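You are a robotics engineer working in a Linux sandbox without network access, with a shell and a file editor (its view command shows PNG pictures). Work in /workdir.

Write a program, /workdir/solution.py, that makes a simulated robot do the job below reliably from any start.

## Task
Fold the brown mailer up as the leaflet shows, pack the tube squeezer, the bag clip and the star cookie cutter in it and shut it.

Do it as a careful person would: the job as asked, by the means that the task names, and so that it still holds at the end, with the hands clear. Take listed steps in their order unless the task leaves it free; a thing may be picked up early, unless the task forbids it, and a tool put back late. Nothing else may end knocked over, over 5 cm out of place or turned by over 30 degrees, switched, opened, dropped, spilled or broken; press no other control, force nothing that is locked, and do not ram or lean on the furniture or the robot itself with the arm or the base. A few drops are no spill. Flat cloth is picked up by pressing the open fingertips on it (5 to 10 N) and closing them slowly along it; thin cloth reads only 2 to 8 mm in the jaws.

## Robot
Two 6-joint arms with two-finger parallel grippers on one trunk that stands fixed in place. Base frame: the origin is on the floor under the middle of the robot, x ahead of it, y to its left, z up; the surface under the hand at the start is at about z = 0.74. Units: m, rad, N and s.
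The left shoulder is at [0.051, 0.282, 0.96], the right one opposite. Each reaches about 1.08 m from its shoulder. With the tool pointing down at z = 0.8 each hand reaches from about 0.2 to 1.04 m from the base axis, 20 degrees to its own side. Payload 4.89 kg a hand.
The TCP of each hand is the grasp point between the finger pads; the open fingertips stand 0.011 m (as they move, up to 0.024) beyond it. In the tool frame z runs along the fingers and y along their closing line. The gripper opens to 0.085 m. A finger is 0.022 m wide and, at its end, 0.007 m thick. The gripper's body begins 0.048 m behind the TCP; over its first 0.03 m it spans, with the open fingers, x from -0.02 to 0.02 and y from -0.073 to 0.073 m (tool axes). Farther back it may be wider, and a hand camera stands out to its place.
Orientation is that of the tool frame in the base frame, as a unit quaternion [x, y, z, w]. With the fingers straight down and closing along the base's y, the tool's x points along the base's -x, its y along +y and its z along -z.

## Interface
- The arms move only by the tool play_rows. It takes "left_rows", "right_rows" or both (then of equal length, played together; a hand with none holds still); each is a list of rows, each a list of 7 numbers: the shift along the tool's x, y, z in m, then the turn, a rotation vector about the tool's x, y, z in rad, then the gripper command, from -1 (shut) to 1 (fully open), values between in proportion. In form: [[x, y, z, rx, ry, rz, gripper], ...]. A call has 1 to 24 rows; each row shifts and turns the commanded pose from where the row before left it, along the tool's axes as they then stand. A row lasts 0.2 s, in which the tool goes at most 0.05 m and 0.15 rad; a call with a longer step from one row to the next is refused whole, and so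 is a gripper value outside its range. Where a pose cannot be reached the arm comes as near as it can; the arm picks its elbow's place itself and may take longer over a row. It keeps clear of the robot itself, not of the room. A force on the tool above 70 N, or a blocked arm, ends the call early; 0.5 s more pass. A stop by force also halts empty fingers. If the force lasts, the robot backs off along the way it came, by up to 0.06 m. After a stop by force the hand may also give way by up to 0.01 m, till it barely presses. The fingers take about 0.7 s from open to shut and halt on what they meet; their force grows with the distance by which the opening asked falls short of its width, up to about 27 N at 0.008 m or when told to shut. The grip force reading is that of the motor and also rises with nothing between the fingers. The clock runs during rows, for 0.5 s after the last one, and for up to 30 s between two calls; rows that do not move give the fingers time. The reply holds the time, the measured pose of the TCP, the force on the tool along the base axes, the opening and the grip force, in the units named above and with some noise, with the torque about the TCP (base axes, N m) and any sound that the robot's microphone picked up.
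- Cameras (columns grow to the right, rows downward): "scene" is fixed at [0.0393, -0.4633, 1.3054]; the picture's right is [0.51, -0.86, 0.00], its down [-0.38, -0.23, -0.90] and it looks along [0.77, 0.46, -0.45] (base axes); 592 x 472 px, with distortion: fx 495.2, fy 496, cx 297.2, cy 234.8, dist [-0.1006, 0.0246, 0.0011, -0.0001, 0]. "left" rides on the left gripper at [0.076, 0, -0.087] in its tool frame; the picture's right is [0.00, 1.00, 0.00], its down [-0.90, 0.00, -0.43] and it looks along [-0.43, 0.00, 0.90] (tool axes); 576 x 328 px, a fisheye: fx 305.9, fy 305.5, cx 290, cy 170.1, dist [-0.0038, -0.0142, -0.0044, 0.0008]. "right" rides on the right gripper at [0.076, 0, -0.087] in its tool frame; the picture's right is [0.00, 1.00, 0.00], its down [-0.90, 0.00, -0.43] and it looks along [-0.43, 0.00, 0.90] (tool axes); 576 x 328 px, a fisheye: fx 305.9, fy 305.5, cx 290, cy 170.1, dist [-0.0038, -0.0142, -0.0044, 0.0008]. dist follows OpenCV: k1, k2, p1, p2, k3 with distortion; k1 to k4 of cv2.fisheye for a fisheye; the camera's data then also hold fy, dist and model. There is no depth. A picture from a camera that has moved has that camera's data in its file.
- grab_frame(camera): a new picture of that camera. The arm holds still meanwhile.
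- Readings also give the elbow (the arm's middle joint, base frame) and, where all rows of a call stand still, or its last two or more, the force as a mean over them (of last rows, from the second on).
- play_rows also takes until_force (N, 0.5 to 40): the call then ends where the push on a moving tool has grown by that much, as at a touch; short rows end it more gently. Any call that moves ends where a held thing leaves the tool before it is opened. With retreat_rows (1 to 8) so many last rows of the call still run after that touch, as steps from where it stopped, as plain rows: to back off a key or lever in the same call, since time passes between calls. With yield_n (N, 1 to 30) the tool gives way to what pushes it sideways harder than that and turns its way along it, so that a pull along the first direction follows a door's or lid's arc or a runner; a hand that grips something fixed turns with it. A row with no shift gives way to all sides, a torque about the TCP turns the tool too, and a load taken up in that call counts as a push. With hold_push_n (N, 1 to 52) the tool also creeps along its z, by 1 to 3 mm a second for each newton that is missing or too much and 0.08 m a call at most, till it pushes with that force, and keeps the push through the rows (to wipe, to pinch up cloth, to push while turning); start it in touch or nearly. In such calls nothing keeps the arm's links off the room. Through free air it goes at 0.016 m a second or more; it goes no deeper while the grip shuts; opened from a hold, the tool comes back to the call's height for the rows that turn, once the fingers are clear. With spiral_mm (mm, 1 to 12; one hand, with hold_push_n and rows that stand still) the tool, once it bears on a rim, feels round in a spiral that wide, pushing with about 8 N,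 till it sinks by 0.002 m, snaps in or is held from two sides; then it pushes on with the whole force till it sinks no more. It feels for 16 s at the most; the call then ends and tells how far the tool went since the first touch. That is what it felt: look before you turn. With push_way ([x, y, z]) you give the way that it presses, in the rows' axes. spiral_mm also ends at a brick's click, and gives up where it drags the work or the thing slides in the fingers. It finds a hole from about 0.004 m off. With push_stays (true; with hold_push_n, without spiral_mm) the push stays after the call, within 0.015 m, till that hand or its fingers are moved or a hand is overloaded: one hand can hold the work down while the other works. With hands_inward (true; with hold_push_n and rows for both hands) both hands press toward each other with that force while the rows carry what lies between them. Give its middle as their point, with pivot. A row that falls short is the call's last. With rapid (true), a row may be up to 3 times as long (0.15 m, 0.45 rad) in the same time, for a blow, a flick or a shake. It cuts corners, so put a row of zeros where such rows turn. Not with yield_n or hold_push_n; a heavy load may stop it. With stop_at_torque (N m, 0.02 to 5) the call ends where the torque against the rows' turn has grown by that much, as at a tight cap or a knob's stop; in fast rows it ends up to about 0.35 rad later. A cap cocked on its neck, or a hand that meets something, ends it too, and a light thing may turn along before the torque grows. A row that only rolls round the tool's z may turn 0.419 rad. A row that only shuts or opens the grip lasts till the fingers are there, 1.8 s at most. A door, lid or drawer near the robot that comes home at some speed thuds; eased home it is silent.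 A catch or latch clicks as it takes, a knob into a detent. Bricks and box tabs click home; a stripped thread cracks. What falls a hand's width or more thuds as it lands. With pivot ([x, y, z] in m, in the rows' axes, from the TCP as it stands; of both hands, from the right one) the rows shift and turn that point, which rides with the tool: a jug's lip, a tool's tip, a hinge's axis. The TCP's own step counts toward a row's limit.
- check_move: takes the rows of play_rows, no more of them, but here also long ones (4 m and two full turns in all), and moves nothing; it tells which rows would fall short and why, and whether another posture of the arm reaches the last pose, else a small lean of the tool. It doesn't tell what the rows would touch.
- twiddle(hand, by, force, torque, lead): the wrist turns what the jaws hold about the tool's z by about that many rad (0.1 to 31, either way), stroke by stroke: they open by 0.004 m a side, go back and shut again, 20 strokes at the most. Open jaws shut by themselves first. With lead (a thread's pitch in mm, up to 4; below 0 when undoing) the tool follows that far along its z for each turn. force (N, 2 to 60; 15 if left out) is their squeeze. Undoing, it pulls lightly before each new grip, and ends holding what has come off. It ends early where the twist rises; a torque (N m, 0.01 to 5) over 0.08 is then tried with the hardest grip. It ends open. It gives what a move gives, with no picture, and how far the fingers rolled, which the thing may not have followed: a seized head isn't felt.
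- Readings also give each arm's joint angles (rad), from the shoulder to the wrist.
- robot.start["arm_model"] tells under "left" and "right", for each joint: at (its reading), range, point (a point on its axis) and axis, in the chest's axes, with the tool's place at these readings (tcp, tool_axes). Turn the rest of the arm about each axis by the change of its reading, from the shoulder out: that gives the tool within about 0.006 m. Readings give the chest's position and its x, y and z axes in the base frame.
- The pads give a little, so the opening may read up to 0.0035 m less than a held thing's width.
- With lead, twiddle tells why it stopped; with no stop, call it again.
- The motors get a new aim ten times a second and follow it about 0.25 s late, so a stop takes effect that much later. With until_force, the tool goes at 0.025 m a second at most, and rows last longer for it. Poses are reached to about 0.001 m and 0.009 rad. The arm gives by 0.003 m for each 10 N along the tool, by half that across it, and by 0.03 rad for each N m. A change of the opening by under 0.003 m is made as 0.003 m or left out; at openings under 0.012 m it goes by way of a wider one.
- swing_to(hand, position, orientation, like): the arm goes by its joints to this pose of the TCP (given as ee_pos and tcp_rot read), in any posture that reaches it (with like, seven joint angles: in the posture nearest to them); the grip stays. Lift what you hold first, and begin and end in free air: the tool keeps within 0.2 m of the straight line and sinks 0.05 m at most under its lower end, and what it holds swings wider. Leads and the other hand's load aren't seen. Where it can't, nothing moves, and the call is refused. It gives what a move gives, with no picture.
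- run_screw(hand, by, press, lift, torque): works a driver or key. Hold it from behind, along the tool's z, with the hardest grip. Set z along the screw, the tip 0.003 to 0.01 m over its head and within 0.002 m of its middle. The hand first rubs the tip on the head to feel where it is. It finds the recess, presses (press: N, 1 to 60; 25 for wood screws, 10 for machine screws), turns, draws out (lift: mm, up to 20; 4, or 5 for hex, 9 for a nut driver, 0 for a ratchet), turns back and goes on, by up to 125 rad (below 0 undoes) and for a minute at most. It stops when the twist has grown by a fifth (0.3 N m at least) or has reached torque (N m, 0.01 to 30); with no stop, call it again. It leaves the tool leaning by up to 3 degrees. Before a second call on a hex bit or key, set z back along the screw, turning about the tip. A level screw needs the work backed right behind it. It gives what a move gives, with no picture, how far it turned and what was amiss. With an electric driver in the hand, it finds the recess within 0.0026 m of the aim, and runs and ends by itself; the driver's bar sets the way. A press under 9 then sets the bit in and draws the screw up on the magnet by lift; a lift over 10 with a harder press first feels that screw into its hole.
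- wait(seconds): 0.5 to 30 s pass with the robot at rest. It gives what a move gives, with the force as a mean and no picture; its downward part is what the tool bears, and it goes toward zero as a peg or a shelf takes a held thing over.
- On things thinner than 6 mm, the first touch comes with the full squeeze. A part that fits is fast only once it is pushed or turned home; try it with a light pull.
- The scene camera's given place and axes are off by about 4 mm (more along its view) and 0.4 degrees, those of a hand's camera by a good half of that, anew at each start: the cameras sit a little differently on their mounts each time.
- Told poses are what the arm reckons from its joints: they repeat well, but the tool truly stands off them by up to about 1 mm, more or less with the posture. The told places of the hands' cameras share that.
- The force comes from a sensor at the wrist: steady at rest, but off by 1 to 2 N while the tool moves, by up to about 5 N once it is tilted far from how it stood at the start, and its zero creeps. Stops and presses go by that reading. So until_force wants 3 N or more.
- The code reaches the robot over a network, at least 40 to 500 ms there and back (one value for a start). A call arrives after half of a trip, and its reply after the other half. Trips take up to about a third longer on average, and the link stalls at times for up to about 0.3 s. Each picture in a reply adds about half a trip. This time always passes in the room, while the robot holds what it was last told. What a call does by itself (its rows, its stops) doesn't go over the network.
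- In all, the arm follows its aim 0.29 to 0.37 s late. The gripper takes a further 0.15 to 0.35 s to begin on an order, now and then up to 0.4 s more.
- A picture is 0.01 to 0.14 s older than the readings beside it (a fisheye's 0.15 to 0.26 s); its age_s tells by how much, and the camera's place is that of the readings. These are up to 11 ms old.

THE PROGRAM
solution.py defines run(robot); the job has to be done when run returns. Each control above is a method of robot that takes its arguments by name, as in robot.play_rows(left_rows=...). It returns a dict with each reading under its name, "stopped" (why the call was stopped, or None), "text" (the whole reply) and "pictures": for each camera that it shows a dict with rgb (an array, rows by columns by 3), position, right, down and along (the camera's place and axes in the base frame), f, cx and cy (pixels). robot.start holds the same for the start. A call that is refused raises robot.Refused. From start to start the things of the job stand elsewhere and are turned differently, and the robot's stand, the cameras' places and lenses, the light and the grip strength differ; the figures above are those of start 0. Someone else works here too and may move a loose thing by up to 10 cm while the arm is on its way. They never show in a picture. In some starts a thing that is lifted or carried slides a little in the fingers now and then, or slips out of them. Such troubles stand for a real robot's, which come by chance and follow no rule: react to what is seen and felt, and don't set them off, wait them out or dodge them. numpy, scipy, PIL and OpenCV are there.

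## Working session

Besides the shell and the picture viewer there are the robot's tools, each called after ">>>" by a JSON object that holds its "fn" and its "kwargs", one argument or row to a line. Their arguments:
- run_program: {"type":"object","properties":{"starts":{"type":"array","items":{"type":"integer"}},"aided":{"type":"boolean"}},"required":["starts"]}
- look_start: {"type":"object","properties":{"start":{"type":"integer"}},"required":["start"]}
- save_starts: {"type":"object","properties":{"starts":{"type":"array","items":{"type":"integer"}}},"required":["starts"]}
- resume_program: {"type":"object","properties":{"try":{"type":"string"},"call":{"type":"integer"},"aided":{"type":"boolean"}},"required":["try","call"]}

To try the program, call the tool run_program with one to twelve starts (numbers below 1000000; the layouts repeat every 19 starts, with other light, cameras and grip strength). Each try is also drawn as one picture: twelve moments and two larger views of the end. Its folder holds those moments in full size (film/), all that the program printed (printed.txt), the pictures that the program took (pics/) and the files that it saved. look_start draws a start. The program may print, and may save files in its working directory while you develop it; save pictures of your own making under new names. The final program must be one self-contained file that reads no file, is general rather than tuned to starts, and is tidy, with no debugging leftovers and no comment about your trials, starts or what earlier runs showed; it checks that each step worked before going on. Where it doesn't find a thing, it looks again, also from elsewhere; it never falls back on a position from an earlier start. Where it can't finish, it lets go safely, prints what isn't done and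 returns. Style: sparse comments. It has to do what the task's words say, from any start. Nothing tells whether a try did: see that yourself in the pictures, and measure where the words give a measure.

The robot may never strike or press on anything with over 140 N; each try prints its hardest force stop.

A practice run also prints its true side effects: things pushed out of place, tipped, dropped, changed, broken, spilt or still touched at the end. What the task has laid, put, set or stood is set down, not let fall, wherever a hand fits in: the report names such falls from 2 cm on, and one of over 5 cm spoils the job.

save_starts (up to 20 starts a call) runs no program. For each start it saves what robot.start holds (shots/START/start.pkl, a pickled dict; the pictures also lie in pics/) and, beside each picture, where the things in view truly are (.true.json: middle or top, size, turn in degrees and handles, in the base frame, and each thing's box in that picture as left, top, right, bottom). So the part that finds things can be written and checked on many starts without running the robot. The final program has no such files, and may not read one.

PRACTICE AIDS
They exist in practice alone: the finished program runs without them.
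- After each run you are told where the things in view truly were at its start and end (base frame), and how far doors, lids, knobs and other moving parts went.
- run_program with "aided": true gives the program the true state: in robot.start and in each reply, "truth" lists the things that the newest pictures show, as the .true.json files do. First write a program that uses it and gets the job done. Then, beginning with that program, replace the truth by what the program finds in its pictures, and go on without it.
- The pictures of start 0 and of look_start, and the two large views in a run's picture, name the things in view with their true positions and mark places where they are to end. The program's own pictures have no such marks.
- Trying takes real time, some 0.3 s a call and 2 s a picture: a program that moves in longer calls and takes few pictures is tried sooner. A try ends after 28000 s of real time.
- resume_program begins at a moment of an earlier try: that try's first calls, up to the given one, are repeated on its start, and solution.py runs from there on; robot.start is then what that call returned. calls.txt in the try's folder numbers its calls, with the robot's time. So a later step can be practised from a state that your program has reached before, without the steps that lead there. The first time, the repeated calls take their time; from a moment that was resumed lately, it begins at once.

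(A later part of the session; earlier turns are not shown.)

>>> {"fn": "run_program", "kwargs": {
  "starts": [100,101,102,103,104,105,106,107,108,109]
}}

```text
start 100: the program ran to its end; ended at 949 s after 414 calls; force stops 0; side effects: none; picture: runs/056_start100/film.png
truly, at the start (base frame, m): brown mailer middle [0.494, 0.082, 0.741], turned -110.0 degrees; tube squeezer middle [0.51, -0.353, 0.748], turned -133.0 degrees; brown mailer inside top [0.498, 0.081, 0.743], turned -110.0 degrees; bag clip middle [0.578, 0.367, 0.748], turned -178.0 degrees; star cookie cutter middle [0.771, 0.164, 0.748], turned 139.0 degrees; leaflet middle [0.811, -0.285, 0.873], turned -100.0 degrees; brown mailer left inner wall middle [0.561, 0.264, 0.741], turned to -0.0 degrees (shut 90.0, open 0.0); brown mailer right lid wing middle [0.612, -0.073, 0.741], turned to 0.0 degrees (shut 90.0, open 0.0); brown mailer left wall top middle [0.55, 0.232, 0.741], turned to -0.0 degrees (shut 90.0, open 0.0); brown mailer right back ear middle [0.532, -0.051, 0.741], turned to 0.0 degrees (shut 90.0, open 0.0); brown mailer left outer wall middle [0.538, 0.2, 0.741], turned to -0.0 degrees (shut 90.0, open 0.0); brown mailer left front ear middle [0.457, 0.216, 0.741], turned to -0.0 degrees (shut 90.0, open 0.0); brown mailer right inner wall middle [0.428, -0.1, 0.741], turned to -0.0 degrees (shut 90.0, open 0.0); brown mailer right wall top middle [0.439, -0.068, 0.741], turned to -0.0 degrees (shut 90.0, open 0.0); brown mailer left back ear middle [0.61, 0.16, 0.741], turned to 0.0 degrees (shut 90.0, open 0.0); brown mailer right outer wall middle [0.451, -0.035, 0.741], turned to -0.0 degrees (shut 90.0, open 0.0)
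truly, at the end (base frame, m): brown mailer left wall top middle [0.488, 0.212, 0.805], turned to 83.3 degrees (shut 90.0, open 0.0); brown mailer right wall top middle [0.488, 0.032, 0.804], turned to 93.5 degrees (shut 90.0, open 0.0); brown mailer left lid wing middle [0.49, 0.202, 0.779], turned to 94.8 degrees (shut 90.0, open 0.0); brown mailer right lid wing middle [0.489, 0.042, 0.779], turned to 93.7 degrees (shut 90.0, open 0.0); brown mailer right outer wall middle [0.488, 0.029, 0.773], turned to 89.6 degrees (shut 90.0, open 0.0); brown mailer left outer wall middle [0.488, 0.216, 0.773], turned to 89.6 degrees (shut 90.0, open 0.0); brown mailer left inner wall middle [0.488, 0.209, 0.775], turned to 96.0 degrees (shut 90.0, open 0.0); brown mailer right inner wall middle [0.488, 0.036, 0.773], turned to 85.8 degrees (shut 90.0, open 0.0); brown mailer lid middle [0.488, 0.122, 0.802], turned to 91.5 degrees (shut 90.0, open 0.0); brown mailer back wall middle [0.539, 0.122, 0.773], turned to 91.1 degrees (shut 90.0, open 0.0); brown mailer front wall middle [0.436, 0.123, 0.773], turned to 89.2 degrees (shut 90.0, open 0.0); leaflet middle [0.811, -0.285, 0.873], turned -100.0 degrees
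truly, parts that move: brown mailer left inner wall turns from 90 (shut) to 0 (open) degrees: -0 at the start, -0 to 120.3 on the way, 96 at the end; brown mailer right lid wing turns from 90 (shut) to 0 (open) degrees: 0 at the start, 0 to 159.9 on the way, 93.7 at the end; brown mailer left wall top turns from 90 (shut) to 0 (open) degrees: -0 at the start, -0 to 83.9 on the way, 83.3 at the end; brown mailer right back ear turns from 90 (shut) to 0 (open) degrees: 0 at the start, -24.5 to 147.6 on the way, 89.5 at the end; brown mailer left outer wall turns from 90 (shut) to 0 (open) degrees: -0 at the start, -0 to 90.4 on the way, 89.6 at the end; brown mailer left front ear turns from 90 (shut) to 0 (open) degrees: -0 at the start, -24.9 to 151.8 on the way, 89.4 at the end; brown mailer right inner wall turns from 90 (shut) to 0 (open) degrees: -0 at the start, -0 to 122.2 on the way, 85.8 at the end; brown mailer right wall top turns from 90 (shut) to 0 (open) degrees: -0 at the start, -0.3 to 94.7 on the way, 93.5 at the end

start 101: the program ran to its end; ended at 966 s after 415 calls; force stops 0; side effects: none; picture: runs/056_start101/film.png
truly, at the start (base frame, m): brown mailer middle [0.696, 0.016, 0.741], turned -83.0 degrees; tube squeezer middle [0.569, -0.184, 0.748], turned 91.0 degrees; brown mailer inside top [0.7, 0.017, 0.743], turned -83.0 degrees; bag clip middle [0.828, 0.282, 0.748], turned 165.0 degrees; star cookie cutter middle [0.693, 0.47, 0.748], turned -11.0 degrees; brown mailer left inner wall middle [0.671, 0.209, 0.741], turned to -0.0 degrees (shut 90.0, open 0.0); brown mailer left wall top middle [0.676, 0.175, 0.741], turned to -0.0 degrees (shut 90.0, open 0.0); brown mailer left front ear middle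 [0.601, 0.118, 0.741], turned to -0.0 degrees (shut 90.0, open 0.0); brown mailer right front ear middle [0.629, -0.105, 0.741], turned to -0.0 degrees (shut 90.0, open 0.0); brown mailer left outer wall middle [0.68, 0.14, 0.741], turned to -0.0 degrees (shut 90.0, open 0.0); brown mailer front wall middle [0.614, 0.006, 0.741], turned to 0.0 degrees (shut 90.0, open 0.0); brown mailer right wall top middle [0.716, -0.142, 0.741], turned to -0.0 degrees (shut 90.0, open 0.0); brown mailer right outer wall middle [0.711, -0.108, 0.741], turned to -0.0 degrees (shut 90.0, open 0.0); brown mailer right inner wall middle [0.72, -0.176, 0.741], turned to -0.0 degrees (shut 90.0, open 0.0); brown mailer left back ear middle [0.763, 0.138, 0.741], turned to 0.0 degrees (shut 90.0, open 0.0); brown mailer right back ear middle [0.791, -0.085, 0.741], turned to 0.0 degrees (shut 90.0, open 0.0)
truly, at the end (base frame, m): brown mailer left wall top middle [0.617, 0.212, 0.805], turned to 87.8 degrees (shut 90.0, open 0.0); brown mailer right wall top middle [0.612, 0.032, 0.804], turned to 93.3 degrees (shut 90.0, open 0.0); brown mailer left lid wing middle [0.618, 0.201, 0.779], turned to 95.5 degrees (shut 90.0, open 0.0); brown mailer right lid wing middle [0.614, 0.042, 0.779], turned to 95.6 degrees (shut 90.0, open 0.0); brown mailer left outer wall middle [0.617, 0.215, 0.773], turned to 89.6 degrees (shut 90.0, open 0.0); brown mailer left inner wall middle [0.617, 0.208, 0.774], turned to 91.5 degrees (shut 90.0, open 0.0); brown mailer right outer wall middle [0.612, 0.028, 0.773], turned to 89.6 degrees (shut 90.0, open 0.0); brown mailer right inner wall middle [0.612, 0.035, 0.773], turned to 86.1 degrees (shut 90.0, open 0.0); brown mailer lid middle [0.615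, 0.122, 0.802], turned to 91.5 degrees (shut 90.0, open 0.0); brown mailer back wall middle [0.665, 0.12, 0.773], turned to 91.1 degrees (shut 90.0, open 0.0); brown mailer front wall middle [0.563, 0.123, 0.773], turned to 89.2 degrees (shut 90.0, open 0.0)
truly, parts that move: brown mailer left inner wall turns from 90 (shut) to 0 (open) degrees: -0 at the start, -0 to 121 on the way, 91.5 at the end; brown mailer left wall top turns from 90 (shut) to 0 (open) degrees: -0 at the start, -0 to 88.6 on the way, 87.8 at the end; brown mailer left front ear turns from 90 (shut) to 0 (open) degrees: -0 at the start, -23.3 to 155.1 on the way, 89.4 at the end; brown mailer right front ear turns from 90 (shut) to 0 (open) degrees: -0 at the start, -23.3 to 150.1 on the way, 89.4 at the end; brown mailer left outer wall turns from 90 (shut) to 0 (open) degrees: -0 at the start, -0 to 90.4 on the way, 89.6 at the end; brown mailer front wall turns from 90 (shut) to 0 (open) degrees: 0 at the start, 0 to 144.9 on the way, 89.2 at the end; brown mailer right wall top turns from 90 (shut) to 0 (open) degrees: -0 at the start, -0 to 94.7 on the way, 93.3 at the end; brown mailer right outer wall turns from 90 (shut) to 0 (open) degrees: -0 at the start, -0 to 90.4 on the way, 89.6 at the end

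start 102: the program ran to its end; ended at 1008 s after 418 calls; force stops 0; side effects: none; picture: runs/056_start102/film.png
truly, at the start (base frame, m): brown mailer middle [0.629, 0.033, 0.741], turned 118.0 degrees; tube squeezer middle [0.529, -0.361, 0.748], turned -150.0 degrees; brown mailer inside top [0.625, 0.031, 0.743], turned 118.0 degrees; bag clip middle [0.487, 0.232, 0.748], turned -147.0 degrees; star cookie cutter middle [0.487, 0.339, 0.748], turned 162.0 degrees; brown mailer left lid wing middle [0.533, -0.137, 0.741], turned to 0.0 degrees (shut 90.0, open 0.0); brown mailer left back ear middle [0.609, -0.105, 0.741], turned to 0.0 degrees (shut 90.0, open 0.0); brown mailer left inner wall middle [0.719, -0.138, 0.741], turned to -0.0 degrees (shut 90.0, open 0.0); brown mailer left wall top middle [0.704, -0.108, 0.741], turned to -0.0 degrees (shut 90.0, open 0.0); leaflet middle [0.822, -0.438, 0.873], turned -93.0 degrees; brown mailer left outer wall middle [0.687, -0.077, 0.741], turned to -0.0 degrees (shut 90.0, open 0.0); brown mailer right inner wall middle [0.538, 0.204, 0.741], turned to -0.0 degrees (shut 90.0, open 0.0); brown mailer right front ear middle [0.648, 0.171, 0.741], turned to -0.0 degrees (shut 90.0, open 0.0); brown mailer right wall top middle [0.554, 0.174, 0.741], turned to -0.0 degrees (shut 90.0, open 0.0); brown mailer lid middle [0.483, -0.044, 0.741], turned to -0.0 degrees (shut 90.0, open 0.0); brown mailer back wall middle [0.555, -0.006, 0.741], turned to -0.0 degrees (shut 90.0, open 0.0)
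truly, at the end (base frame, m): brown mailer middle [0.492, 0.123, 0.741], turned -90.0 degrees; brown mailer left wall top middle [0.492, 0.213, 0.805], turned to 89.0 degrees (shut 90.0, open 0.0); brown mailer right wall top middle [0.491, 0.033, 0.804], turned to 93.2 degrees (shut 90.0, open 0.0); brown mailer left lid wing middle [0.494, 0.203, 0.779], turned to 94.1 degrees (shut 90.0, open 0.0); brown mailer right lid wing middle [0.493, 0.043, 0.779], turned to 95.7 degrees (shut 90.0, open 0.0); brown mailer left outer wall middle [0.492, 0.217, 0.773], turned to 89.6 degrees (shut 90.0, open 0.0); brown mailer right outer wall middle [0.491, 0.029, 0.773], turned to 89.6 degrees (shut 90.0, open 0.0); brown mailer left inner wall middle [0.492, 0.209, 0.774], turned to 90.4 degrees (shut 90.0, open 0.0); brown mailer right inner wall middle [0.491, 0.037, 0.773], turned to 86.1 degrees (shut 90.0, open 0.0); brown mailer lid middle [0.492, 0.123, 0.802], turned to 91.5 degrees (shut 90.0, open 0.0); brown mailer back wall middle [0.543, 0.123, 0.773], turned to 91.1 degrees (shut 90.0, open 0.0); brown mailer tuck flap middle [0.443, 0.123, 0.772], turned to 88.1 degrees (shut 90.0, open 0.0); brown mailer front wall middle [0.44, 0.123, 0.773], turned to 89.3 degrees (shut 90.0, open 0.0)
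truly, parts that move: brown mailer left lid wing turns from 90 (shut) to 0 (open) degrees: 0 at the start, -0.6 to 160.4 on the way, 94.1 at the end; brown mailer left back ear turns from 90 (shut) to 0 (open) degrees: 0 at the start, -27.9 to 149 on the way, 89.5 at the end; brown mailer left inner wall turns from 90 (shut) to 0 (open) degrees: -0 at the start, -0 to 121.6 on the way, 90.4 at the end; brown mailer left wall top turns from 90 (shut) to 0 (open) degrees: -0 at the start, -0.3 to 89.8 on the way, 89 at the end; brown mailer left outer wall turns from 90 (shut) to 0 (open) degrees: -0 at the start, -0 to 90.5 on the way, 89.6 at the end; brown mailer right inner wall turns from 90 (shut) to 0 (open) degrees: -0 at the start, -0.1 to 120.9 on the way, 86.1 at the end; brown mailer right front ear turns from 90 (shut) to 0 (open) degrees: -0 at the start, -20.8 to 155.8 on the way, 89.4 at the end; brown mailer right wall top turns from 90 (shut) to 0 (open) degrees: -0 at the start, -0.1 to 94.2 on the way, 93.2 at the end

start 103: the program ran to its end; ended at 1097 s after 426 calls; force stops 0; side effects: none; picture: runs/056_start103/film.png
truly, at the start (base frame, m): brown mailer middle [0.548, -0.023, 0.741], turned -93.0 degrees; tube squeezer middle [0.465, -0.336, 0.748], turned -26.0 degrees; brown mailer inside top [0.552, -0.024, 0.743], turned -93.0 degrees; bag clip middle [0.684, 0.178, 0.748], turned -75.0 degrees; star cookie cutter middle [0.411, 0.117, 0.748], turned 159.0 degrees; brown mailer right inner wall middle [0.536, -0.217, 0.741], turned to -0.0 degrees (shut 90.0, open 0.0); brown mailer right wall top middle [0.538, -0.183, 0.741], turned to -0.0 degrees (shut 90.0, open 0.0); brown mailer right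 back ear middle [0.622, -0.141, 0.741], turned to 0.0 degrees (shut 90.0, open 0.0); brown mailer right outer wall middle [0.54, -0.148, 0.741], turned to -0.0 degrees (shut 90.0, open 0.0); brown mailer left inner wall middle [0.56, 0.17, 0.741], turned to -0.0 degrees (shut 90.0, open 0.0); brown mailer right lid wing middle [0.705, -0.138, 0.741], turned to 0.0 degrees (shut 90.0, open 0.0); brown mailer left wall top middle [0.557, 0.136, 0.741], turned to -0.0 degrees (shut 90.0, open 0.0); brown mailer right front ear middle [0.46, -0.131, 0.741], turned to -0.0 degrees (shut 90.0, open 0.0); brown mailer left back ear middle [0.636, 0.084, 0.741], turned to 0.0 degrees (shut 90.0, open 0.0); brown mailer left outer wall middle [0.555, 0.101, 0.741], turned to -0.0 degrees (shut 90.0, open 0.0); brown mailer back wall middle [0.631, -0.028, 0.741], turned to -0.0 degrees (shut 90.0, open 0.0)
truly, at the end (base frame, m): brown mailer right wall top middle [0.504, 0.022, 0.804], turned to 93.2 degrees (shut 90.0, open 0.0); brown mailer left wall top middle [0.489, 0.202, 0.805], turned to 81.4 degrees (shut 90.0, open 0.0); brown mailer right lid wing middle [0.505, 0.032, 0.779], turned to 95.1 degrees (shut 90.0, open 0.0); brown mailer right outer wall middle [0.505, 0.019, 0.773], turned to 89.6 degrees (shut 90.0, open 0.0); brown mailer left lid wing middle [0.492, 0.191, 0.779], turned to 95.9 degrees (shut 90.0, open 0.0); brown mailer right inner wall middle [0.504, 0.026, 0.773], turned to 86.1 degrees (shut 90.0, open 0.0); brown mailer left inner wall middle [0.49, 0.198, 0.775], turned to 97.9 degrees (shut 90.0, open 0.0); brown mailer left outer wall middle [0.489, 0.205, 0.773], turned to 89.6 degrees (shut 90.0, open 0.0); brown mailer lid middle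 [0.497, 0.112, 0.802], turned to 91.5 degrees (shut 90.0, open 0.0); brown mailer back wall middle [0.548, 0.116, 0.773], turned to 91.1 degrees (shut 90.0, open 0.0); brown mailer tuck flap middle [0.448, 0.108, 0.772], turned to 88.1 degrees (shut 90.0, open 0.0); brown mailer front wall middle [0.445, 0.107, 0.773], turned to 89.3 degrees (shut 90.0, open 0.0)
truly, parts that move: brown mailer right inner wall turns from 90 (shut) to 0 (open) degrees: -0 at the start, -0 to 121.4 on the way, 86.1 at the end; brown mailer right wall top turns from 90 (shut) to 0 (open) degrees: -0 at the start, -0.2 to 93.4 on the way, 93.2 at the end; brown mailer right back ear turns from 90 (shut) to 0 (open) degrees: 0 at the start, -27.5 to 150.5 on the way, 89.5 at the end; brown mailer right outer wall turns from 90 (shut) to 0 (open) degrees: -0 at the start, -0 to 90.4 on the way, 89.6 at the end; brown mailer left inner wall turns from 90 (shut) to 0 (open) degrees: -0 at the start, -0 to 122.1 on the way, 97.9 at the end; brown mailer right lid wing turns from 90 (shut) to 0 (open) degrees: 0 at the start, 0 to 161.7 on the way, 95.1 at the end; brown mailer left wall top turns from 90 (shut) to 0 (open) degrees: -0 at the start, -0 to 82.3 on the way, 81.4 at the end; brown mailer right front ear turns from 90 (shut) to 0 (open) degrees: -0 at the start, -23.4 to 166.9 on the way, 90 at the end

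start 104: the program ran to its end; ended at 992 s after 440 calls; force stops 0; side effects: none; picture: runs/056_start104/film.png
truly, at the start (base frame, m): brown mailer middle [0.701, 0.119, 0.741], turned 143.0 degrees; tube squeezer middle [0.616, -0.274, 0.748], turned 8.0 degrees; brown mailer inside top [0.699, 0.116, 0.743], turned 143.0 degrees; bag clip middle [0.861, 0.299, 0.748], turned -26.0 degrees; star cookie cutter middle [0.541, 0.358, 0.748], turned -160.0 degrees; brown mailer left lid wing middle [0.685, -0.075, 0.741], turned to 0.0 degrees (shut 90.0, open 0.0); brown mailer tuck flap middle [0.554, -0.073, 0.741], turned to -0.0 degrees (shut 90.0, open 0.0); brown mailer right inner wall middle [0.547, 0.237, 0.741], turned to -0.0 degrees (shut 90.0, open 0.0); leaflet middle [0.836, -0.357, 0.873], turned -93.0 degrees; brown mailer lid middle [0.601, -0.012, 0.741], turned to -0.0 degrees (shut 90.0, open 0.0); brown mailer right wall top middle [0.574, 0.216, 0.741], turned to -0.0 degrees (shut 90.0, open 0.0); brown mailer left back ear middle [0.741, -0.014, 0.741], turned to 0.0 degrees (shut 90.0, open 0.0); brown mailer right front ear middle [0.661, 0.252, 0.741], turned to -0.0 degrees (shut 90.0, open 0.0); brown mailer right outer wall middle [0.601, 0.195, 0.741], turned to -0.0 degrees (shut 90.0, open 0.0); brown mailer back wall middle [0.651, 0.053, 0.741], turned to -0.0 degrees (shut 90.0, open 0.0); brown mailer right back ear middle [0.562, 0.123, 0.741], turned to 0.0 degrees (shut 90.0, open 0.0)
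truly, at the end (base frame, m): brown mailer left wall top middle [0.513, 0.214, 0.805], turned to 87.9 degrees (shut 90.0, open 0.0); brown mailer right wall top middle [0.51, 0.034, 0.804], turned to 93.8 degrees (shut 90.0, open 0.0); brown mailer left lid wing middle [0.515, 0.205, 0.779], turned to 93.3 degrees (shut 90.0, open 0.0); brown mailer right lid wing middle [0.512, 0.046, 0.78], turned to 100.0 degrees (shut 90.0, open 0.0); brown mailer left outer wall middle [0.514, 0.218, 0.773], turned to 89.6 degrees (shut 90.0, open 0.0); brown mailer left inner wall middle [0.513, 0.21, 0.774], turned to 91.4 degrees (shut 90.0, open 0.0); brown mailer right outer wall middle [0.51, 0.03, 0.773], turned to 89.6 degrees (shut 90.0, open 0.0); brown mailer right inner wall middle [0.51, 0.038, 0.773], turned to 85.5 degrees (shut 90.0, open 0.0); brown mailer lid middle [0.512, 0.124, 0.802], turned to 91.5 degrees (shut 90.0, open 0.0); brown mailer back wall middle [0.562, 0.123, 0.773], turned to 91.2 degrees (shut 90.0, open 0.0); brown mailer front wall middle [0.46, 0.125, 0.773], turned to 89.2 degrees (shut 90.0, open 0.0)
truly, parts that move: brown mailer left lid wing turns from 90 (shut) to 0 (open) degrees: 0 at the start, -0.2 to 159.1 on the way, 93.3 at the end; brown mailer tuck flap turns from 90 (shut) to 0 (open) degrees: -0 at the start, -0 to 115.4 on the way, 88.1 at the end; brown mailer right inner wall turns from 90 (shut) to 0 (open) degrees: -0 at the start, -0 to 121.9 on the way, 85.5 at the end; brown mailer lid turns from 90 (shut) to 0 (open) degrees: -0 at the start, -77.8 to 91.5 on the way, 91.5 at the end; brown mailer right wall top turns from 90 (shut) to 0 (open) degrees: -0 at the start, -0.2 to 94.5 on the way, 93.8 at the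 end; brown mailer left back ear turns from 90 (shut) to 0 (open) degrees: 0 at the start, -31 to 147.4 on the way, 89.5 at the end; brown mailer right front ear turns from 90 (shut) to 0 (open) degrees: -0 at the start, -23.2 to 151.1 on the way, 89.4 at the end; brown mailer right outer wall turns from 90 (shut) to 0 (open) degrees: -0 at the start, -0.1 to 90.5 on the way, 89.6 at the end

start 105: the program ran to its end; ended at 989 s after 421 calls; force stops 0; side effects: none; picture: runs/056_start105/film.png
truly, at the start (base frame, m): brown mailer middle [0.528, 0.024, 0.741], turned -97.0 degrees; tube squeezer middle [0.598, -0.262, 0.748], turned -103.0 degrees; brown mailer inside top [0.532, 0.023, 0.743], turned -97.0 degrees; bag clip middle [0.601, 0.336, 0.748], turned -73.0 degrees; star cookie cutter middle [0.688, 0.19, 0.748], turned -95.0 degrees; leaflet middle [0.895, -0.254, 0.873], turned -87.0 degrees; brown mailer right lid wing middle [0.678, -0.101, 0.742], turned to 0.0 degrees (shut 90.0, open 0.0); brown mailer right back ear middle [0.595, -0.098, 0.741], turned to 0.0 degrees (shut 90.0, open 0.0); brown mailer left inner wall middle [0.552, 0.216, 0.741], turned to -0.0 degrees (shut 90.0, open 0.0); brown mailer right inner wall middle [0.504, -0.168, 0.741], turned to -0.0 degrees (shut 90.0, open 0.0); brown mailer right wall top middle [0.508, -0.135, 0.741], turned to -0.0 degrees (shut 90.0, open 0.0); brown mailer tuck flap middle [0.768, -0.007, 0.741], turned to -0.0 degrees (shut 90.0, open 0.0); brown mailer left wall top middle [0.548, 0.182, 0.741], turned to -0.0 degrees (shut 90.0, open 0.0); brown mailer lid middle [0.691, 0.003, 0.741], turned to -0.0 degrees (shut 90.0, open 0.0); brown mailer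 right outer wall middle [0.512, -0.1, 0.741], turned to -0.0 degrees (shut 90.0, open 0.0); brown mailer left back ear middle [0.623, 0.125, 0.741], turned to 0.0 degrees (shut 90.0, open 0.0)
truly, at the end (base frame, m): brown mailer left wall top middle [0.516, 0.214, 0.805], turned to 85.1 degrees (shut 90.0, open 0.0); brown mailer right wall top middle [0.511, 0.034, 0.804], turned to 92.9 degrees (shut 90.0, open 0.0); brown mailer left lid wing middle [0.517, 0.205, 0.779], turned to 93.1 degrees (shut 90.0, open 0.0); brown mailer right lid wing middle [0.513, 0.044, 0.779], turned to 93.3 degrees (shut 90.0, open 0.0); brown mailer left outer wall middle [0.516, 0.218, 0.773], turned to 89.6 degrees (shut 90.0, open 0.0); brown mailer left inner wall middle [0.515, 0.211, 0.774], turned to 94.2 degrees (shut 90.0, open 0.0); brown mailer right outer wall middle [0.511, 0.031, 0.773], turned to 89.6 degrees (shut 90.0, open 0.0); brown mailer right inner wall middle [0.511, 0.038, 0.774], turned to 86.4 degrees (shut 90.0, open 0.0); brown mailer lid middle [0.514, 0.124, 0.802], turned to 91.5 degrees (shut 90.0, open 0.0); brown mailer back wall middle [0.564, 0.123, 0.773], turned to 91.1 degrees (shut 90.0, open 0.0); brown mailer front wall middle [0.461, 0.126, 0.773], turned to 89.2 degrees (shut 90.0, open 0.0); leaflet middle [0.895, -0.254, 0.873], turned -87.0 degrees
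truly, parts that move: brown mailer right lid wing turns from 90 (shut) to 0 (open) degrees: 0 at the start, 0 to 159.7 on the way, 93.3 at the end; brown mailer right back ear turns from 90 (shut) to 0 (open) degrees: 0 at the start, -27.9 to 151.4 on the way, 89.5 at the end; brown mailer left inner wall turns from 90 (shut) to 0 (open) degrees: -0 at the start, -0 to 120.1 on the way, 94.2 at the end; brown mailer right inner wall turns from 90 (shut) to 0 (open) degrees: -0 at the start, -0 to 122.3 on the way, 86.4 at the end; brown mailer right wall top turns from 90 (shut) to 0 (open) degrees: -0 at the start, -0.3 to 94.5 on the way, 92.9 at the end; brown mailer tuck flap turns from 90 (shut) to 0 (open) degrees: -0 at the start, -0 to 113.4 on the way, 88.1 at the end; brown mailer left wall top turns from 90 (shut) to 0 (open) degrees: -0 at the start, -0 to 86.2 on the way, 85.1 at the end; brown mailer lid turns from 90 (shut) to 0 (open) degrees: -0 at the start, -76.5 to 91.5 on the way, 91.5 at the end

start 106: the program ran to its end; ended at 975 s after 417 calls; force stops 0; side effects: none; picture: runs/056_start106/film.png
truly, at the start (base frame, m): brown mailer middle [0.731, -0.002, 0.741], turned -70.0 degrees; tube squeezer middle [0.733, -0.471, 0.748], turned -116.0 degrees; brown mailer inside top [0.735, -0.001, 0.743], turned -70.0 degrees; bag clip middle [0.812, 0.244, 0.748], turned -11.0 degrees; star cookie cutter middle [0.672, 0.323, 0.748], turned -69.0 degrees; brown mailer left inner wall middle [0.666, 0.18, 0.741], turned to -0.0 degrees (shut 90.0, open 0.0); brown mailer left wall top middle [0.677, 0.148, 0.741], turned to -0.0 degrees (shut 90.0, open 0.0); brown mailer left outer wall middle [0.689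, 0.116, 0.741], turned to -0.0 degrees (shut 90.0, open 0.0); brown mailer left back ear middle [0.77, 0.131, 0.741], turned to 0.0 degrees (shut 90.0, open 0.0); brown mailer left front ear middle [0.616, 0.076, 0.741], turned to -0.0 degrees (shut 90.0, open 0.0); brown mailer left lid wing middle [0.85, 0.152, 0.741], turned to 0.0 degrees (shut 90.0, open 0.0); brown mailer right front ear middle [0.692, -0.135, 0.741], turned to -0.0 degrees (shut 90.0, open 0.0); brown mailer right inner wall middle [0.796, -0.184, 0.741], turned to -0.0 degrees (shut 90.0, open 0.0); brown mailer right wall top middle [0.785, -0.153, 0.741], turned to -0.0 degrees (shut 90.0, open 0.0); brown mailer back wall middle [0.809, 0.026, 0.741], turned to -0.0 degrees (shut 90.0, open 0.0); brown mailer right outer wall middle [0.773, -0.12, 0.741], turned to -0.0 degrees (shut 90.0, open 0.0)
truly, at the end (base frame, m): brown mailer middle [0.659, 0.122, 0.741], turned -91.0 degrees; brown mailer left wall top middle [0.661, 0.212, 0.805], turned to 85.5 degrees (shut 90.0, open 0.0); brown mailer right wall top middle [0.656, 0.032, 0.804], turned to 93.7 degrees (shut 90.0, open 0.0); brown mailer left lid wing middle [0.662, 0.202, 0.779], turned to 93.9 degrees (shut 90.0, open 0.0); brown mailer right lid wing middle [0.658, 0.042, 0.779], turned to 94.1 degrees (shut 90.0, open 0.0); brown mailer left outer wall middle [0.661, 0.216, 0.773], turned to 89.6 degrees (shut 90.0, open 0.0); brown mailer left inner wall middle [0.661, 0.208, 0.774], turned to 93.8 degrees (shut 90.0, open 0.0); brown mailer right outer wall middle [0.656, 0.029, 0.773], turned to 89.6 degrees (shut 90.0, open 0.0); brown mailer right inner wall middle [0.656, 0.036, 0.773], turned to 85.6 degrees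 (shut 90.0, open 0.0); brown mailer lid middle [0.659, 0.122, 0.802], turned to 91.5 degrees (shut 90.0, open 0.0); brown mailer back wall middle [0.71, 0.121, 0.773], turned to 91.1 degrees (shut 90.0, open 0.0); brown mailer tuck flap middle [0.61, 0.123, 0.772], turned to 88.1 degrees (shut 90.0, open 0.0); brown mailer front wall middle [0.607, 0.123, 0.773], turned to 89.3 degrees (shut 90.0, open 0.0)
truly, parts that move: brown mailer left inner wall turns from 90 (shut) to 0 (open) degrees: -0 at the start, -0 to 120.8 on the way, 93.8 at the end; brown mailer left wall top turns from 90 (shut) to 0 (open) degrees: -0 at the start, -0 to 86.3 on the way, 85.5 at the end; brown mailer left outer wall turns from 90 (shut) to 0 (open) degrees: -0 at the start, -0.1 to 90.4 on the way, 89.6 at the end; brown mailer left back ear turns from 90 (shut) to 0 (open) degrees: 0 at the start, -26.9 to 149.2 on the way, 89.5 at the end; brown mailer left front ear turns from 90 (shut) to 0 (open) degrees: -0 at the start, -23.3 to 153.9 on the way, 89.4 at the end; brown mailer left lid wing turns from 90 (shut) to 0 (open) degrees: 0 at the start, -0.1 to 161.7 on the way, 93.9 at the end; brown mailer right front ear turns from 90 (shut) to 0 (open) degrees: -0 at the start, -23.3 to 150.7 on the way, 89.4 at the end; brown mailer right inner wall turns from 90 (shut) to 0 (open) degrees: -0 at the start, -0 to 120.8 on the way, 85.6 at the end

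start 107: the program ran to its end; ended at 907 s after 406 calls; force stops 0; side effects: none; picture: runs/056_start107/film.png
truly, at the start (base frame, m): brown mailer middle [0.67, -0.006, 0.741], turned -9.0 degrees; tube squeezer middle [0.583, -0.348, 0.748], turned -159.0 degrees; brown mailer inside top [0.671, -0.002, 0.743], turned -9.0 degrees; bag clip middle [0.635, 0.315, 0.748], turned 16.0 degrees; star cookie cutter middle [0.488, 0.187, 0.748], turned -64.0 degrees; leaflet middle [0.925, -0.357, 0.873], turned -98.0 degrees; brown mailer right front ear middle [0.768, -0.104, 0.741], turned to -0.0 degrees (shut 90.0, open 0.0); brown mailer left lid wing middle [0.593, 0.173, 0.741], turned to 0.0 degrees (shut 90.0, open 0.0); brown mailer tuck flap middle [0.71, 0.233, 0.741], turned to -0.0 degrees (shut 90.0, open 0.0); brown mailer front wall middle [0.657, -0.087, 0.741], turned to 0.0 degrees (shut 90.0, open 0.0); brown mailer lid middle [0.697, 0.157, 0.741], turned to -0.0 degrees (shut 90.0, open 0.0); brown mailer left back ear middle [0.573, 0.093, 0.741], turned to 0.0 degrees (shut 90.0, open 0.0); brown mailer left front ear middle [0.546, -0.068, 0.741], turned to -0.0 degrees (shut 90.0, open 0.0); brown mailer right outer wall middle [0.794, -0.026, 0.741], turned to -0.0 degrees (shut 90.0, open 0.0); brown mailer right wall top middle [0.828, -0.032, 0.741], turned to -0.0 degrees (shut 90.0, open 0.0); brown mailer back wall middle [0.684, 0.076, 0.741], turned to -0.0 degrees (shut 90.0, open 0.0)
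truly, at the end (base frame, m): brown mailer right wall top middle [0.525, 0.033, 0.804], turned to 92.9 degrees (shut 90.0, open 0.0); brown mailer left wall top middle [0.516, 0.214, 0.805], turned to 85.6 degrees (shut 90.0, open 0.0); brown mailer right lid wing middle [0.527, 0.043, 0.779], turned to 94.4 degrees (shut 90.0, open 0.0); brown mailer left lid wing middle [0.518, 0.204, 0.779], turned to 94.7 degrees (shut 90.0, open 0.0); brown mailer right outer wall middle [0.526, 0.03, 0.773], turned to 89.6 degrees (shut 90.0, open 0.0); brown mailer right inner wall middle [0.525, 0.037, 0.774], turned to 86.4 degrees (shut 90.0, open 0.0); brown mailer left outer wall middle [0.516, 0.217, 0.773], turned to 89.6 degrees (shut 90.0, open 0.0); brown mailer left inner wall middle [0.516, 0.21, 0.774], turned to 93.7 degrees (shut 90.0, open 0.0); brown mailer lid middle [0.521, 0.123, 0.802], turned to 91.5 degrees (shut 90.0, open 0.0); brown mailer back wall middle [0.572, 0.126, 0.773], turned to 91.0 degrees (shut 90.0, open 0.0); brown mailer front wall middle [0.469, 0.121, 0.773], turned to 89.4 degrees (shut 90.0, open 0.0)
truly, parts that move: brown mailer right front ear turns from 90 (shut) to 0 (open) degrees: -0 at the start, -23.2 to 160.4 on the way, 89.7 at the end; brown mailer left lid wing turns from 90 (shut) to 0 (open) degrees: 0 at the start, -0.3 to 161.5 on the way, 94.7 at the end; brown mailer tuck flap turns from 90 (shut) to 0 (open) degrees: -0 at the start, -0 to 118.8 on the way, 88.1 at the end; brown mailer front wall turns from 90 (shut) to 0 (open) degrees: 0 at the start, 0 to 144.8 on the way, 89.4 at the end; brown mailer lid turns from 90 (shut) to 0 (open) degrees: -0 at the start, -76.3 to 91.5 on the way, 91.5 at the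 end; brown mailer left back ear turns from 90 (shut) to 0 (open) degrees: 0 at the start, -27.9 to 151 on the way, 89.5 at the end; brown mailer left front ear turns from 90 (shut) to 0 (open) degrees: -0 at the start, -23.2 to 151.4 on the way, 89.4 at the end; brown mailer right outer wall turns from 90 (shut) to 0 (open) degrees: -0 at the start, -0 to 90.4 on the way, 89.6 at the end

start 108: the program ran to its end; ended at 1076 s after 434 calls; force stops 0; side effects: none; picture: runs/056_start108/film.png
truly, at the start (base frame, m): brown mailer middle [0.702, -0.001, 0.741], turned -162.0 degrees; tube squeezer middle [0.602, -0.3, 0.748], turned -56.0 degrees; brown mailer inside top [0.704, -0.004, 0.743], turned -162.0 degrees; bag clip middle [0.795, 0.231, 0.748], turned -60.0 degrees; star cookie cutter middle [0.684, 0.215, 0.748], turned 73.0 degrees; brown mailer right lid wing middle [0.654, -0.19, 0.741], turned to 0.0 degrees (shut 90.0, open 0.0); brown mailer tuck flap middle [0.778, -0.231, 0.741], turned to -0.0 degrees (shut 90.0, open 0.0); brown mailer lid middle [0.754, -0.157, 0.741], turned to -0.0 degrees (shut 90.0, open 0.0); brown mailer front wall middle [0.676, 0.078, 0.741], turned to 0.0 degrees (shut 90.0, open 0.0); brown mailer right back ear middle [0.621, -0.113, 0.741], turned to 0.0 degrees (shut 90.0, open 0.0); brown mailer right front ear middle [0.57, 0.042, 0.741], turned to -0.0 degrees (shut 90.0, open 0.0); brown mailer back wall middle [0.728, -0.08, 0.741], turned to -0.0 degrees (shut 90.0, open 0.0); brown mailer left lid wing middle [0.854, -0.124, 0.741], turned to 0.0 degrees (shut 90.0, open 0.0); brown mailer left front ear middle [0.784, 0.112, 0.741], turned to -0.0 degrees (shut 90.0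, open 0.0); brown mailer right outer wall middle [0.584, -0.04, 0.741], turned to -0.0 degrees (shut 90.0, open 0.0); brown mailer right wall top middle [0.551, -0.051, 0.741], turned to -0.0 degrees (shut 90.0, open 0.0)
truly, at the end (base frame, m): brown mailer middle [0.617, 0.123, 0.741], turned -91.0 degrees; brown mailer left wall top middle [0.619, 0.214, 0.805], turned to 87.7 degrees (shut 90.0, open 0.0); brown mailer right wall top middle [0.615, 0.033, 0.804], turned to 93.6 degrees (shut 90.0, open 0.0); brown mailer left lid wing middle [0.621, 0.204, 0.779], turned to 94.1 degrees (shut 90.0, open 0.0); brown mailer right lid wing middle [0.617, 0.043, 0.779], turned to 93.8 degrees (shut 90.0, open 0.0); brown mailer left outer wall middle [0.619, 0.217, 0.773], turned to 89.6 degrees (shut 90.0, open 0.0); brown mailer left inner wall middle [0.619, 0.21, 0.774], turned to 91.7 degrees (shut 90.0, open 0.0); brown mailer right outer wall middle [0.615, 0.03, 0.773], turned to 89.6 degrees (shut 90.0, open 0.0); brown mailer right inner wall middle [0.615, 0.037, 0.773], turned to 85.8 degrees (shut 90.0, open 0.0); brown mailer lid middle [0.618, 0.123, 0.802], turned to 91.5 degrees (shut 90.0, open 0.0); brown mailer back wall middle [0.668, 0.122, 0.773], turned to 91.1 degrees (shut 90.0, open 0.0); brown mailer tuck flap middle [0.568, 0.125, 0.772], turned to 88.1 degrees (shut 90.0, open 0.0); brown mailer front wall middle [0.565, 0.125, 0.773], turned to 89.2 degrees (shut 90.0, open 0.0)
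truly, parts that move: brown mailer right lid wing turns from 90 (shut) to 0 (open) degrees: 0 at the start, 0 to 159.8 on the way, 93.8 at the end; brown mailer tuck flap turns from 90 (shut) to 0 (open) degrees: -0 at the start, -0 to 114.8 on the way, 88.1 at the end; brown mailer lid turns from 90 (shut) to 0 (open) degrees: -0 at the start, -76.2 to 91.5 on the way, 91.5 at the end; brown mailer front wall turns from 90 (shut) to 0 (open) degrees: 0 at the start, -0.1 to 144.5 on the way, 89.2 at the end; brown mailer right back ear turns from 90 (shut) to 0 (open) degrees: 0 at the start, -27.9 to 149.8 on the way, 89.5 at the end; brown mailer right front ear turns from 90 (shut) to 0 (open) degrees: -0 at the start, -22.2 to 151.2 on the way, 89.4 at the end; brown mailer back wall turns from 90 (shut) to 0 (open) degrees: -0 at the start, -0 to 146.6 on the way, 91.1 at the end; brown mailer left lid wing turns from 90 (shut) to 0 (open) degrees: 0 at the start, -0.1 to 160 on the way, 94.1 at the end

start 109: the program ran to its end; ended at 1028 s after 426 calls; force stops 0; side effects: none; picture: runs/056_start109/film.png
truly, at the start (base frame, m): brown mailer middle [0.5, -0.061, 0.741], turned -141.0 degrees; tube squeezer middle [0.458, -0.422, 0.748], turned 104.0 degrees; brown mailer inside top [0.502, -0.064, 0.743], turned -141.0 degrees; bag clip middle [0.661, 0.201, 0.748], turned 145.0 degrees; star cookie cutter middle [0.466, 0.251, 0.748], turned -73.0 degrees; leaflet middle [0.896, -0.311, 0.873], turned -98.0 degrees; brown mailer tuck flap middle [0.651, -0.25, 0.741], turned to -0.0 degrees (shut 90.0, open 0.0); brown mailer right lid wing middle [0.521, -0.255, 0.741], turned to 0.0 degrees (shut 90.0, open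 0.0); brown mailer lid middle [0.603, -0.189, 0.741], turned to -0.0 degrees (shut 90.0, open 0.0); brown mailer left front ear middle [0.536, 0.073, 0.741], turned to -0.0 degrees (shut 90.0, open 0.0); brown mailer left inner wall middle [0.651, 0.06, 0.741], turned to -0.0 degrees (shut 90.0, open 0.0); brown mailer left wall top middle [0.624, 0.039, 0.741], turned to -0.0 degrees (shut 90.0, open 0.0); brown mailer left outer wall middle [0.597, 0.017, 0.741], turned to -0.0 degrees (shut 90.0, open 0.0); brown mailer left lid wing middle [0.684, -0.123, 0.741], turned to 0.0 degrees (shut 90.0, open 0.0); brown mailer front wall middle [0.448, 0.003, 0.741], turned to 0.0 degrees (shut 90.0, open 0.0); brown mailer right back ear middle [0.463, -0.195, 0.741], turned to 0.0 degrees (shut 90.0, open 0.0)
truly, at the end (base frame, m): brown mailer left wall top middle [0.488, 0.212, 0.805], turned to 82.3 degrees (shut 90.0, open 0.0); brown mailer right wall top middle [0.486, 0.031, 0.804], turned to 93.7 degrees (shut 90.0, open 0.0); brown mailer left lid wing middle [0.49, 0.201, 0.779], turned to 96.4 degrees (shut 90.0, open 0.0); brown mailer right lid wing middle [0.488, 0.041, 0.779], turned to 94.3 degrees (shut 90.0, open 0.0); brown mailer left inner wall middle [0.488, 0.208, 0.775], turned to 97.0 degrees (shut 90.0, open 0.0); brown mailer left outer wall middle [0.489, 0.215, 0.773], turned to 89.6 degrees (shut 90.0, open 0.0); brown mailer right outer wall middle [0.486, 0.028, 0.773], turned to 89.6 degrees (shut 90.0, open 0.0); brown mailer right inner wall middle [0.486, 0.035, 0.773], turned to 85.7 degrees (shut 90.0, open 0.0); brown mailer lid middle [0.488, 0.122, 0.802], turned to 91.5 degrees (shut 90.0, open 0.0); brown mailer back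 wall middle [0.538, 0.121, 0.773], turned to 91.1 degrees (shut 90.0, open 0.0); brown mailer front wall middle [0.435, 0.122, 0.773], turned to 89.2 degrees (shut 90.0, open 0.0)
truly, parts that move: brown mailer tuck flap turns from 90 (shut) to 0 (open) degrees: -0 at the start, -0 to 114.1 on the way, 88.1 at the end; brown mailer right lid wing turns from 90 (shut) to 0 (open) degrees: 0 at the start, 0 to 161.1 on the way, 94.3 at the end; brown mailer lid turns from 90 (shut) to 0 (open) degrees: -0 at the start, -76.2 to 91.5 on the way, 91.5 at the end; brown mailer left front ear turns from 90 (shut) to 0 (open) degrees: -0 at the start, -23.6 to 152.9 on the way, 89.4 at the end; brown mailer left inner wall turns from 90 (shut) to 0 (open) degrees: -0 at the start, -0 to 121.1 on the way, 97 at the end; brown mailer left wall top turns from 90 (shut) to 0 (open) degrees: -0 at the start, -0.2 to 83.2 on the way, 82.3 at the end; brown mailer left outer wall turns from 90 (shut) to 0 (open) degrees: -0 at the start, -0 to 90.4 on the way, 89.6 at the end; brown mailer left lid wing turns from 90 (shut) to 0 (open) degrees: 0 at the start, 0 to 163.1 on the way, 96.4 at the end
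```

```bash
cd /workdir && md5sum solution.py old/final_a.py && ls runs | tail -15 && ls runs/056_start100 runs/056_start100/film && wc solution.py
```

```text
f392b4c5c7c35d2053dfb22098b7fe64  solution.py
f392b4c5c7c35d2053dfb22098b7fe64  old/final_a.py
051_start47
052_start24
053_start24
054_start24
055_start24
056_start100
056_start101
056_start102
056_start103
056_start104
056_start105
056_start106
056_start107
056_start108
056_start109
runs/056_start100:
calls.txt
film
film.png
pics
printed.txt
solution.py

runs/056_start100/film:
00_0s.png
01_42s.png
02_79s.png
03_115s.png
04_167s.png
05_238s.png
06_293s.png
07_413s.png
08_569s.png
09_705s.png
10_827s.png
11_949s.png
 1249  7378 58243 solution.py
```

```bash
cd /workdir && cat runs/056_start100/printed.txt; ls runs/056_start100/pics | tail -20; for s in 100 101 102 103 104 105 106 107 108 109; do echo == $s; cat runs/056_start$s/printed.txt; tail -1 runs/056_start$s/calls.txt; done
```

```text
424_left.json
424_left.png
425_right.json
425_right.png
428_left.json
428_left.png
429_left.json
429_left.png
430_left.json
430_left.png
438_left.json
438_left.png
446_left.json
446_left.png
458_left.json
458_left.png
468_left.json
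468_left.png
469_right.json
469_right.png
== 100
414 949.3 s grab_frame
== 101
415 965.7 s grab_frame
== 102
418 1008.0 s grab_frame
== 103
426 1096.8 s grab_frame
== 104
440 992.1 s grab_frame
== 105
421 989.2 s grab_frame
== 106
417 974.9 s grab_frame
== 107
406 907.0 s grab_frame
== 108
434 1076.2 s grab_frame
== 109
426 1028.2 s grab_frame
```

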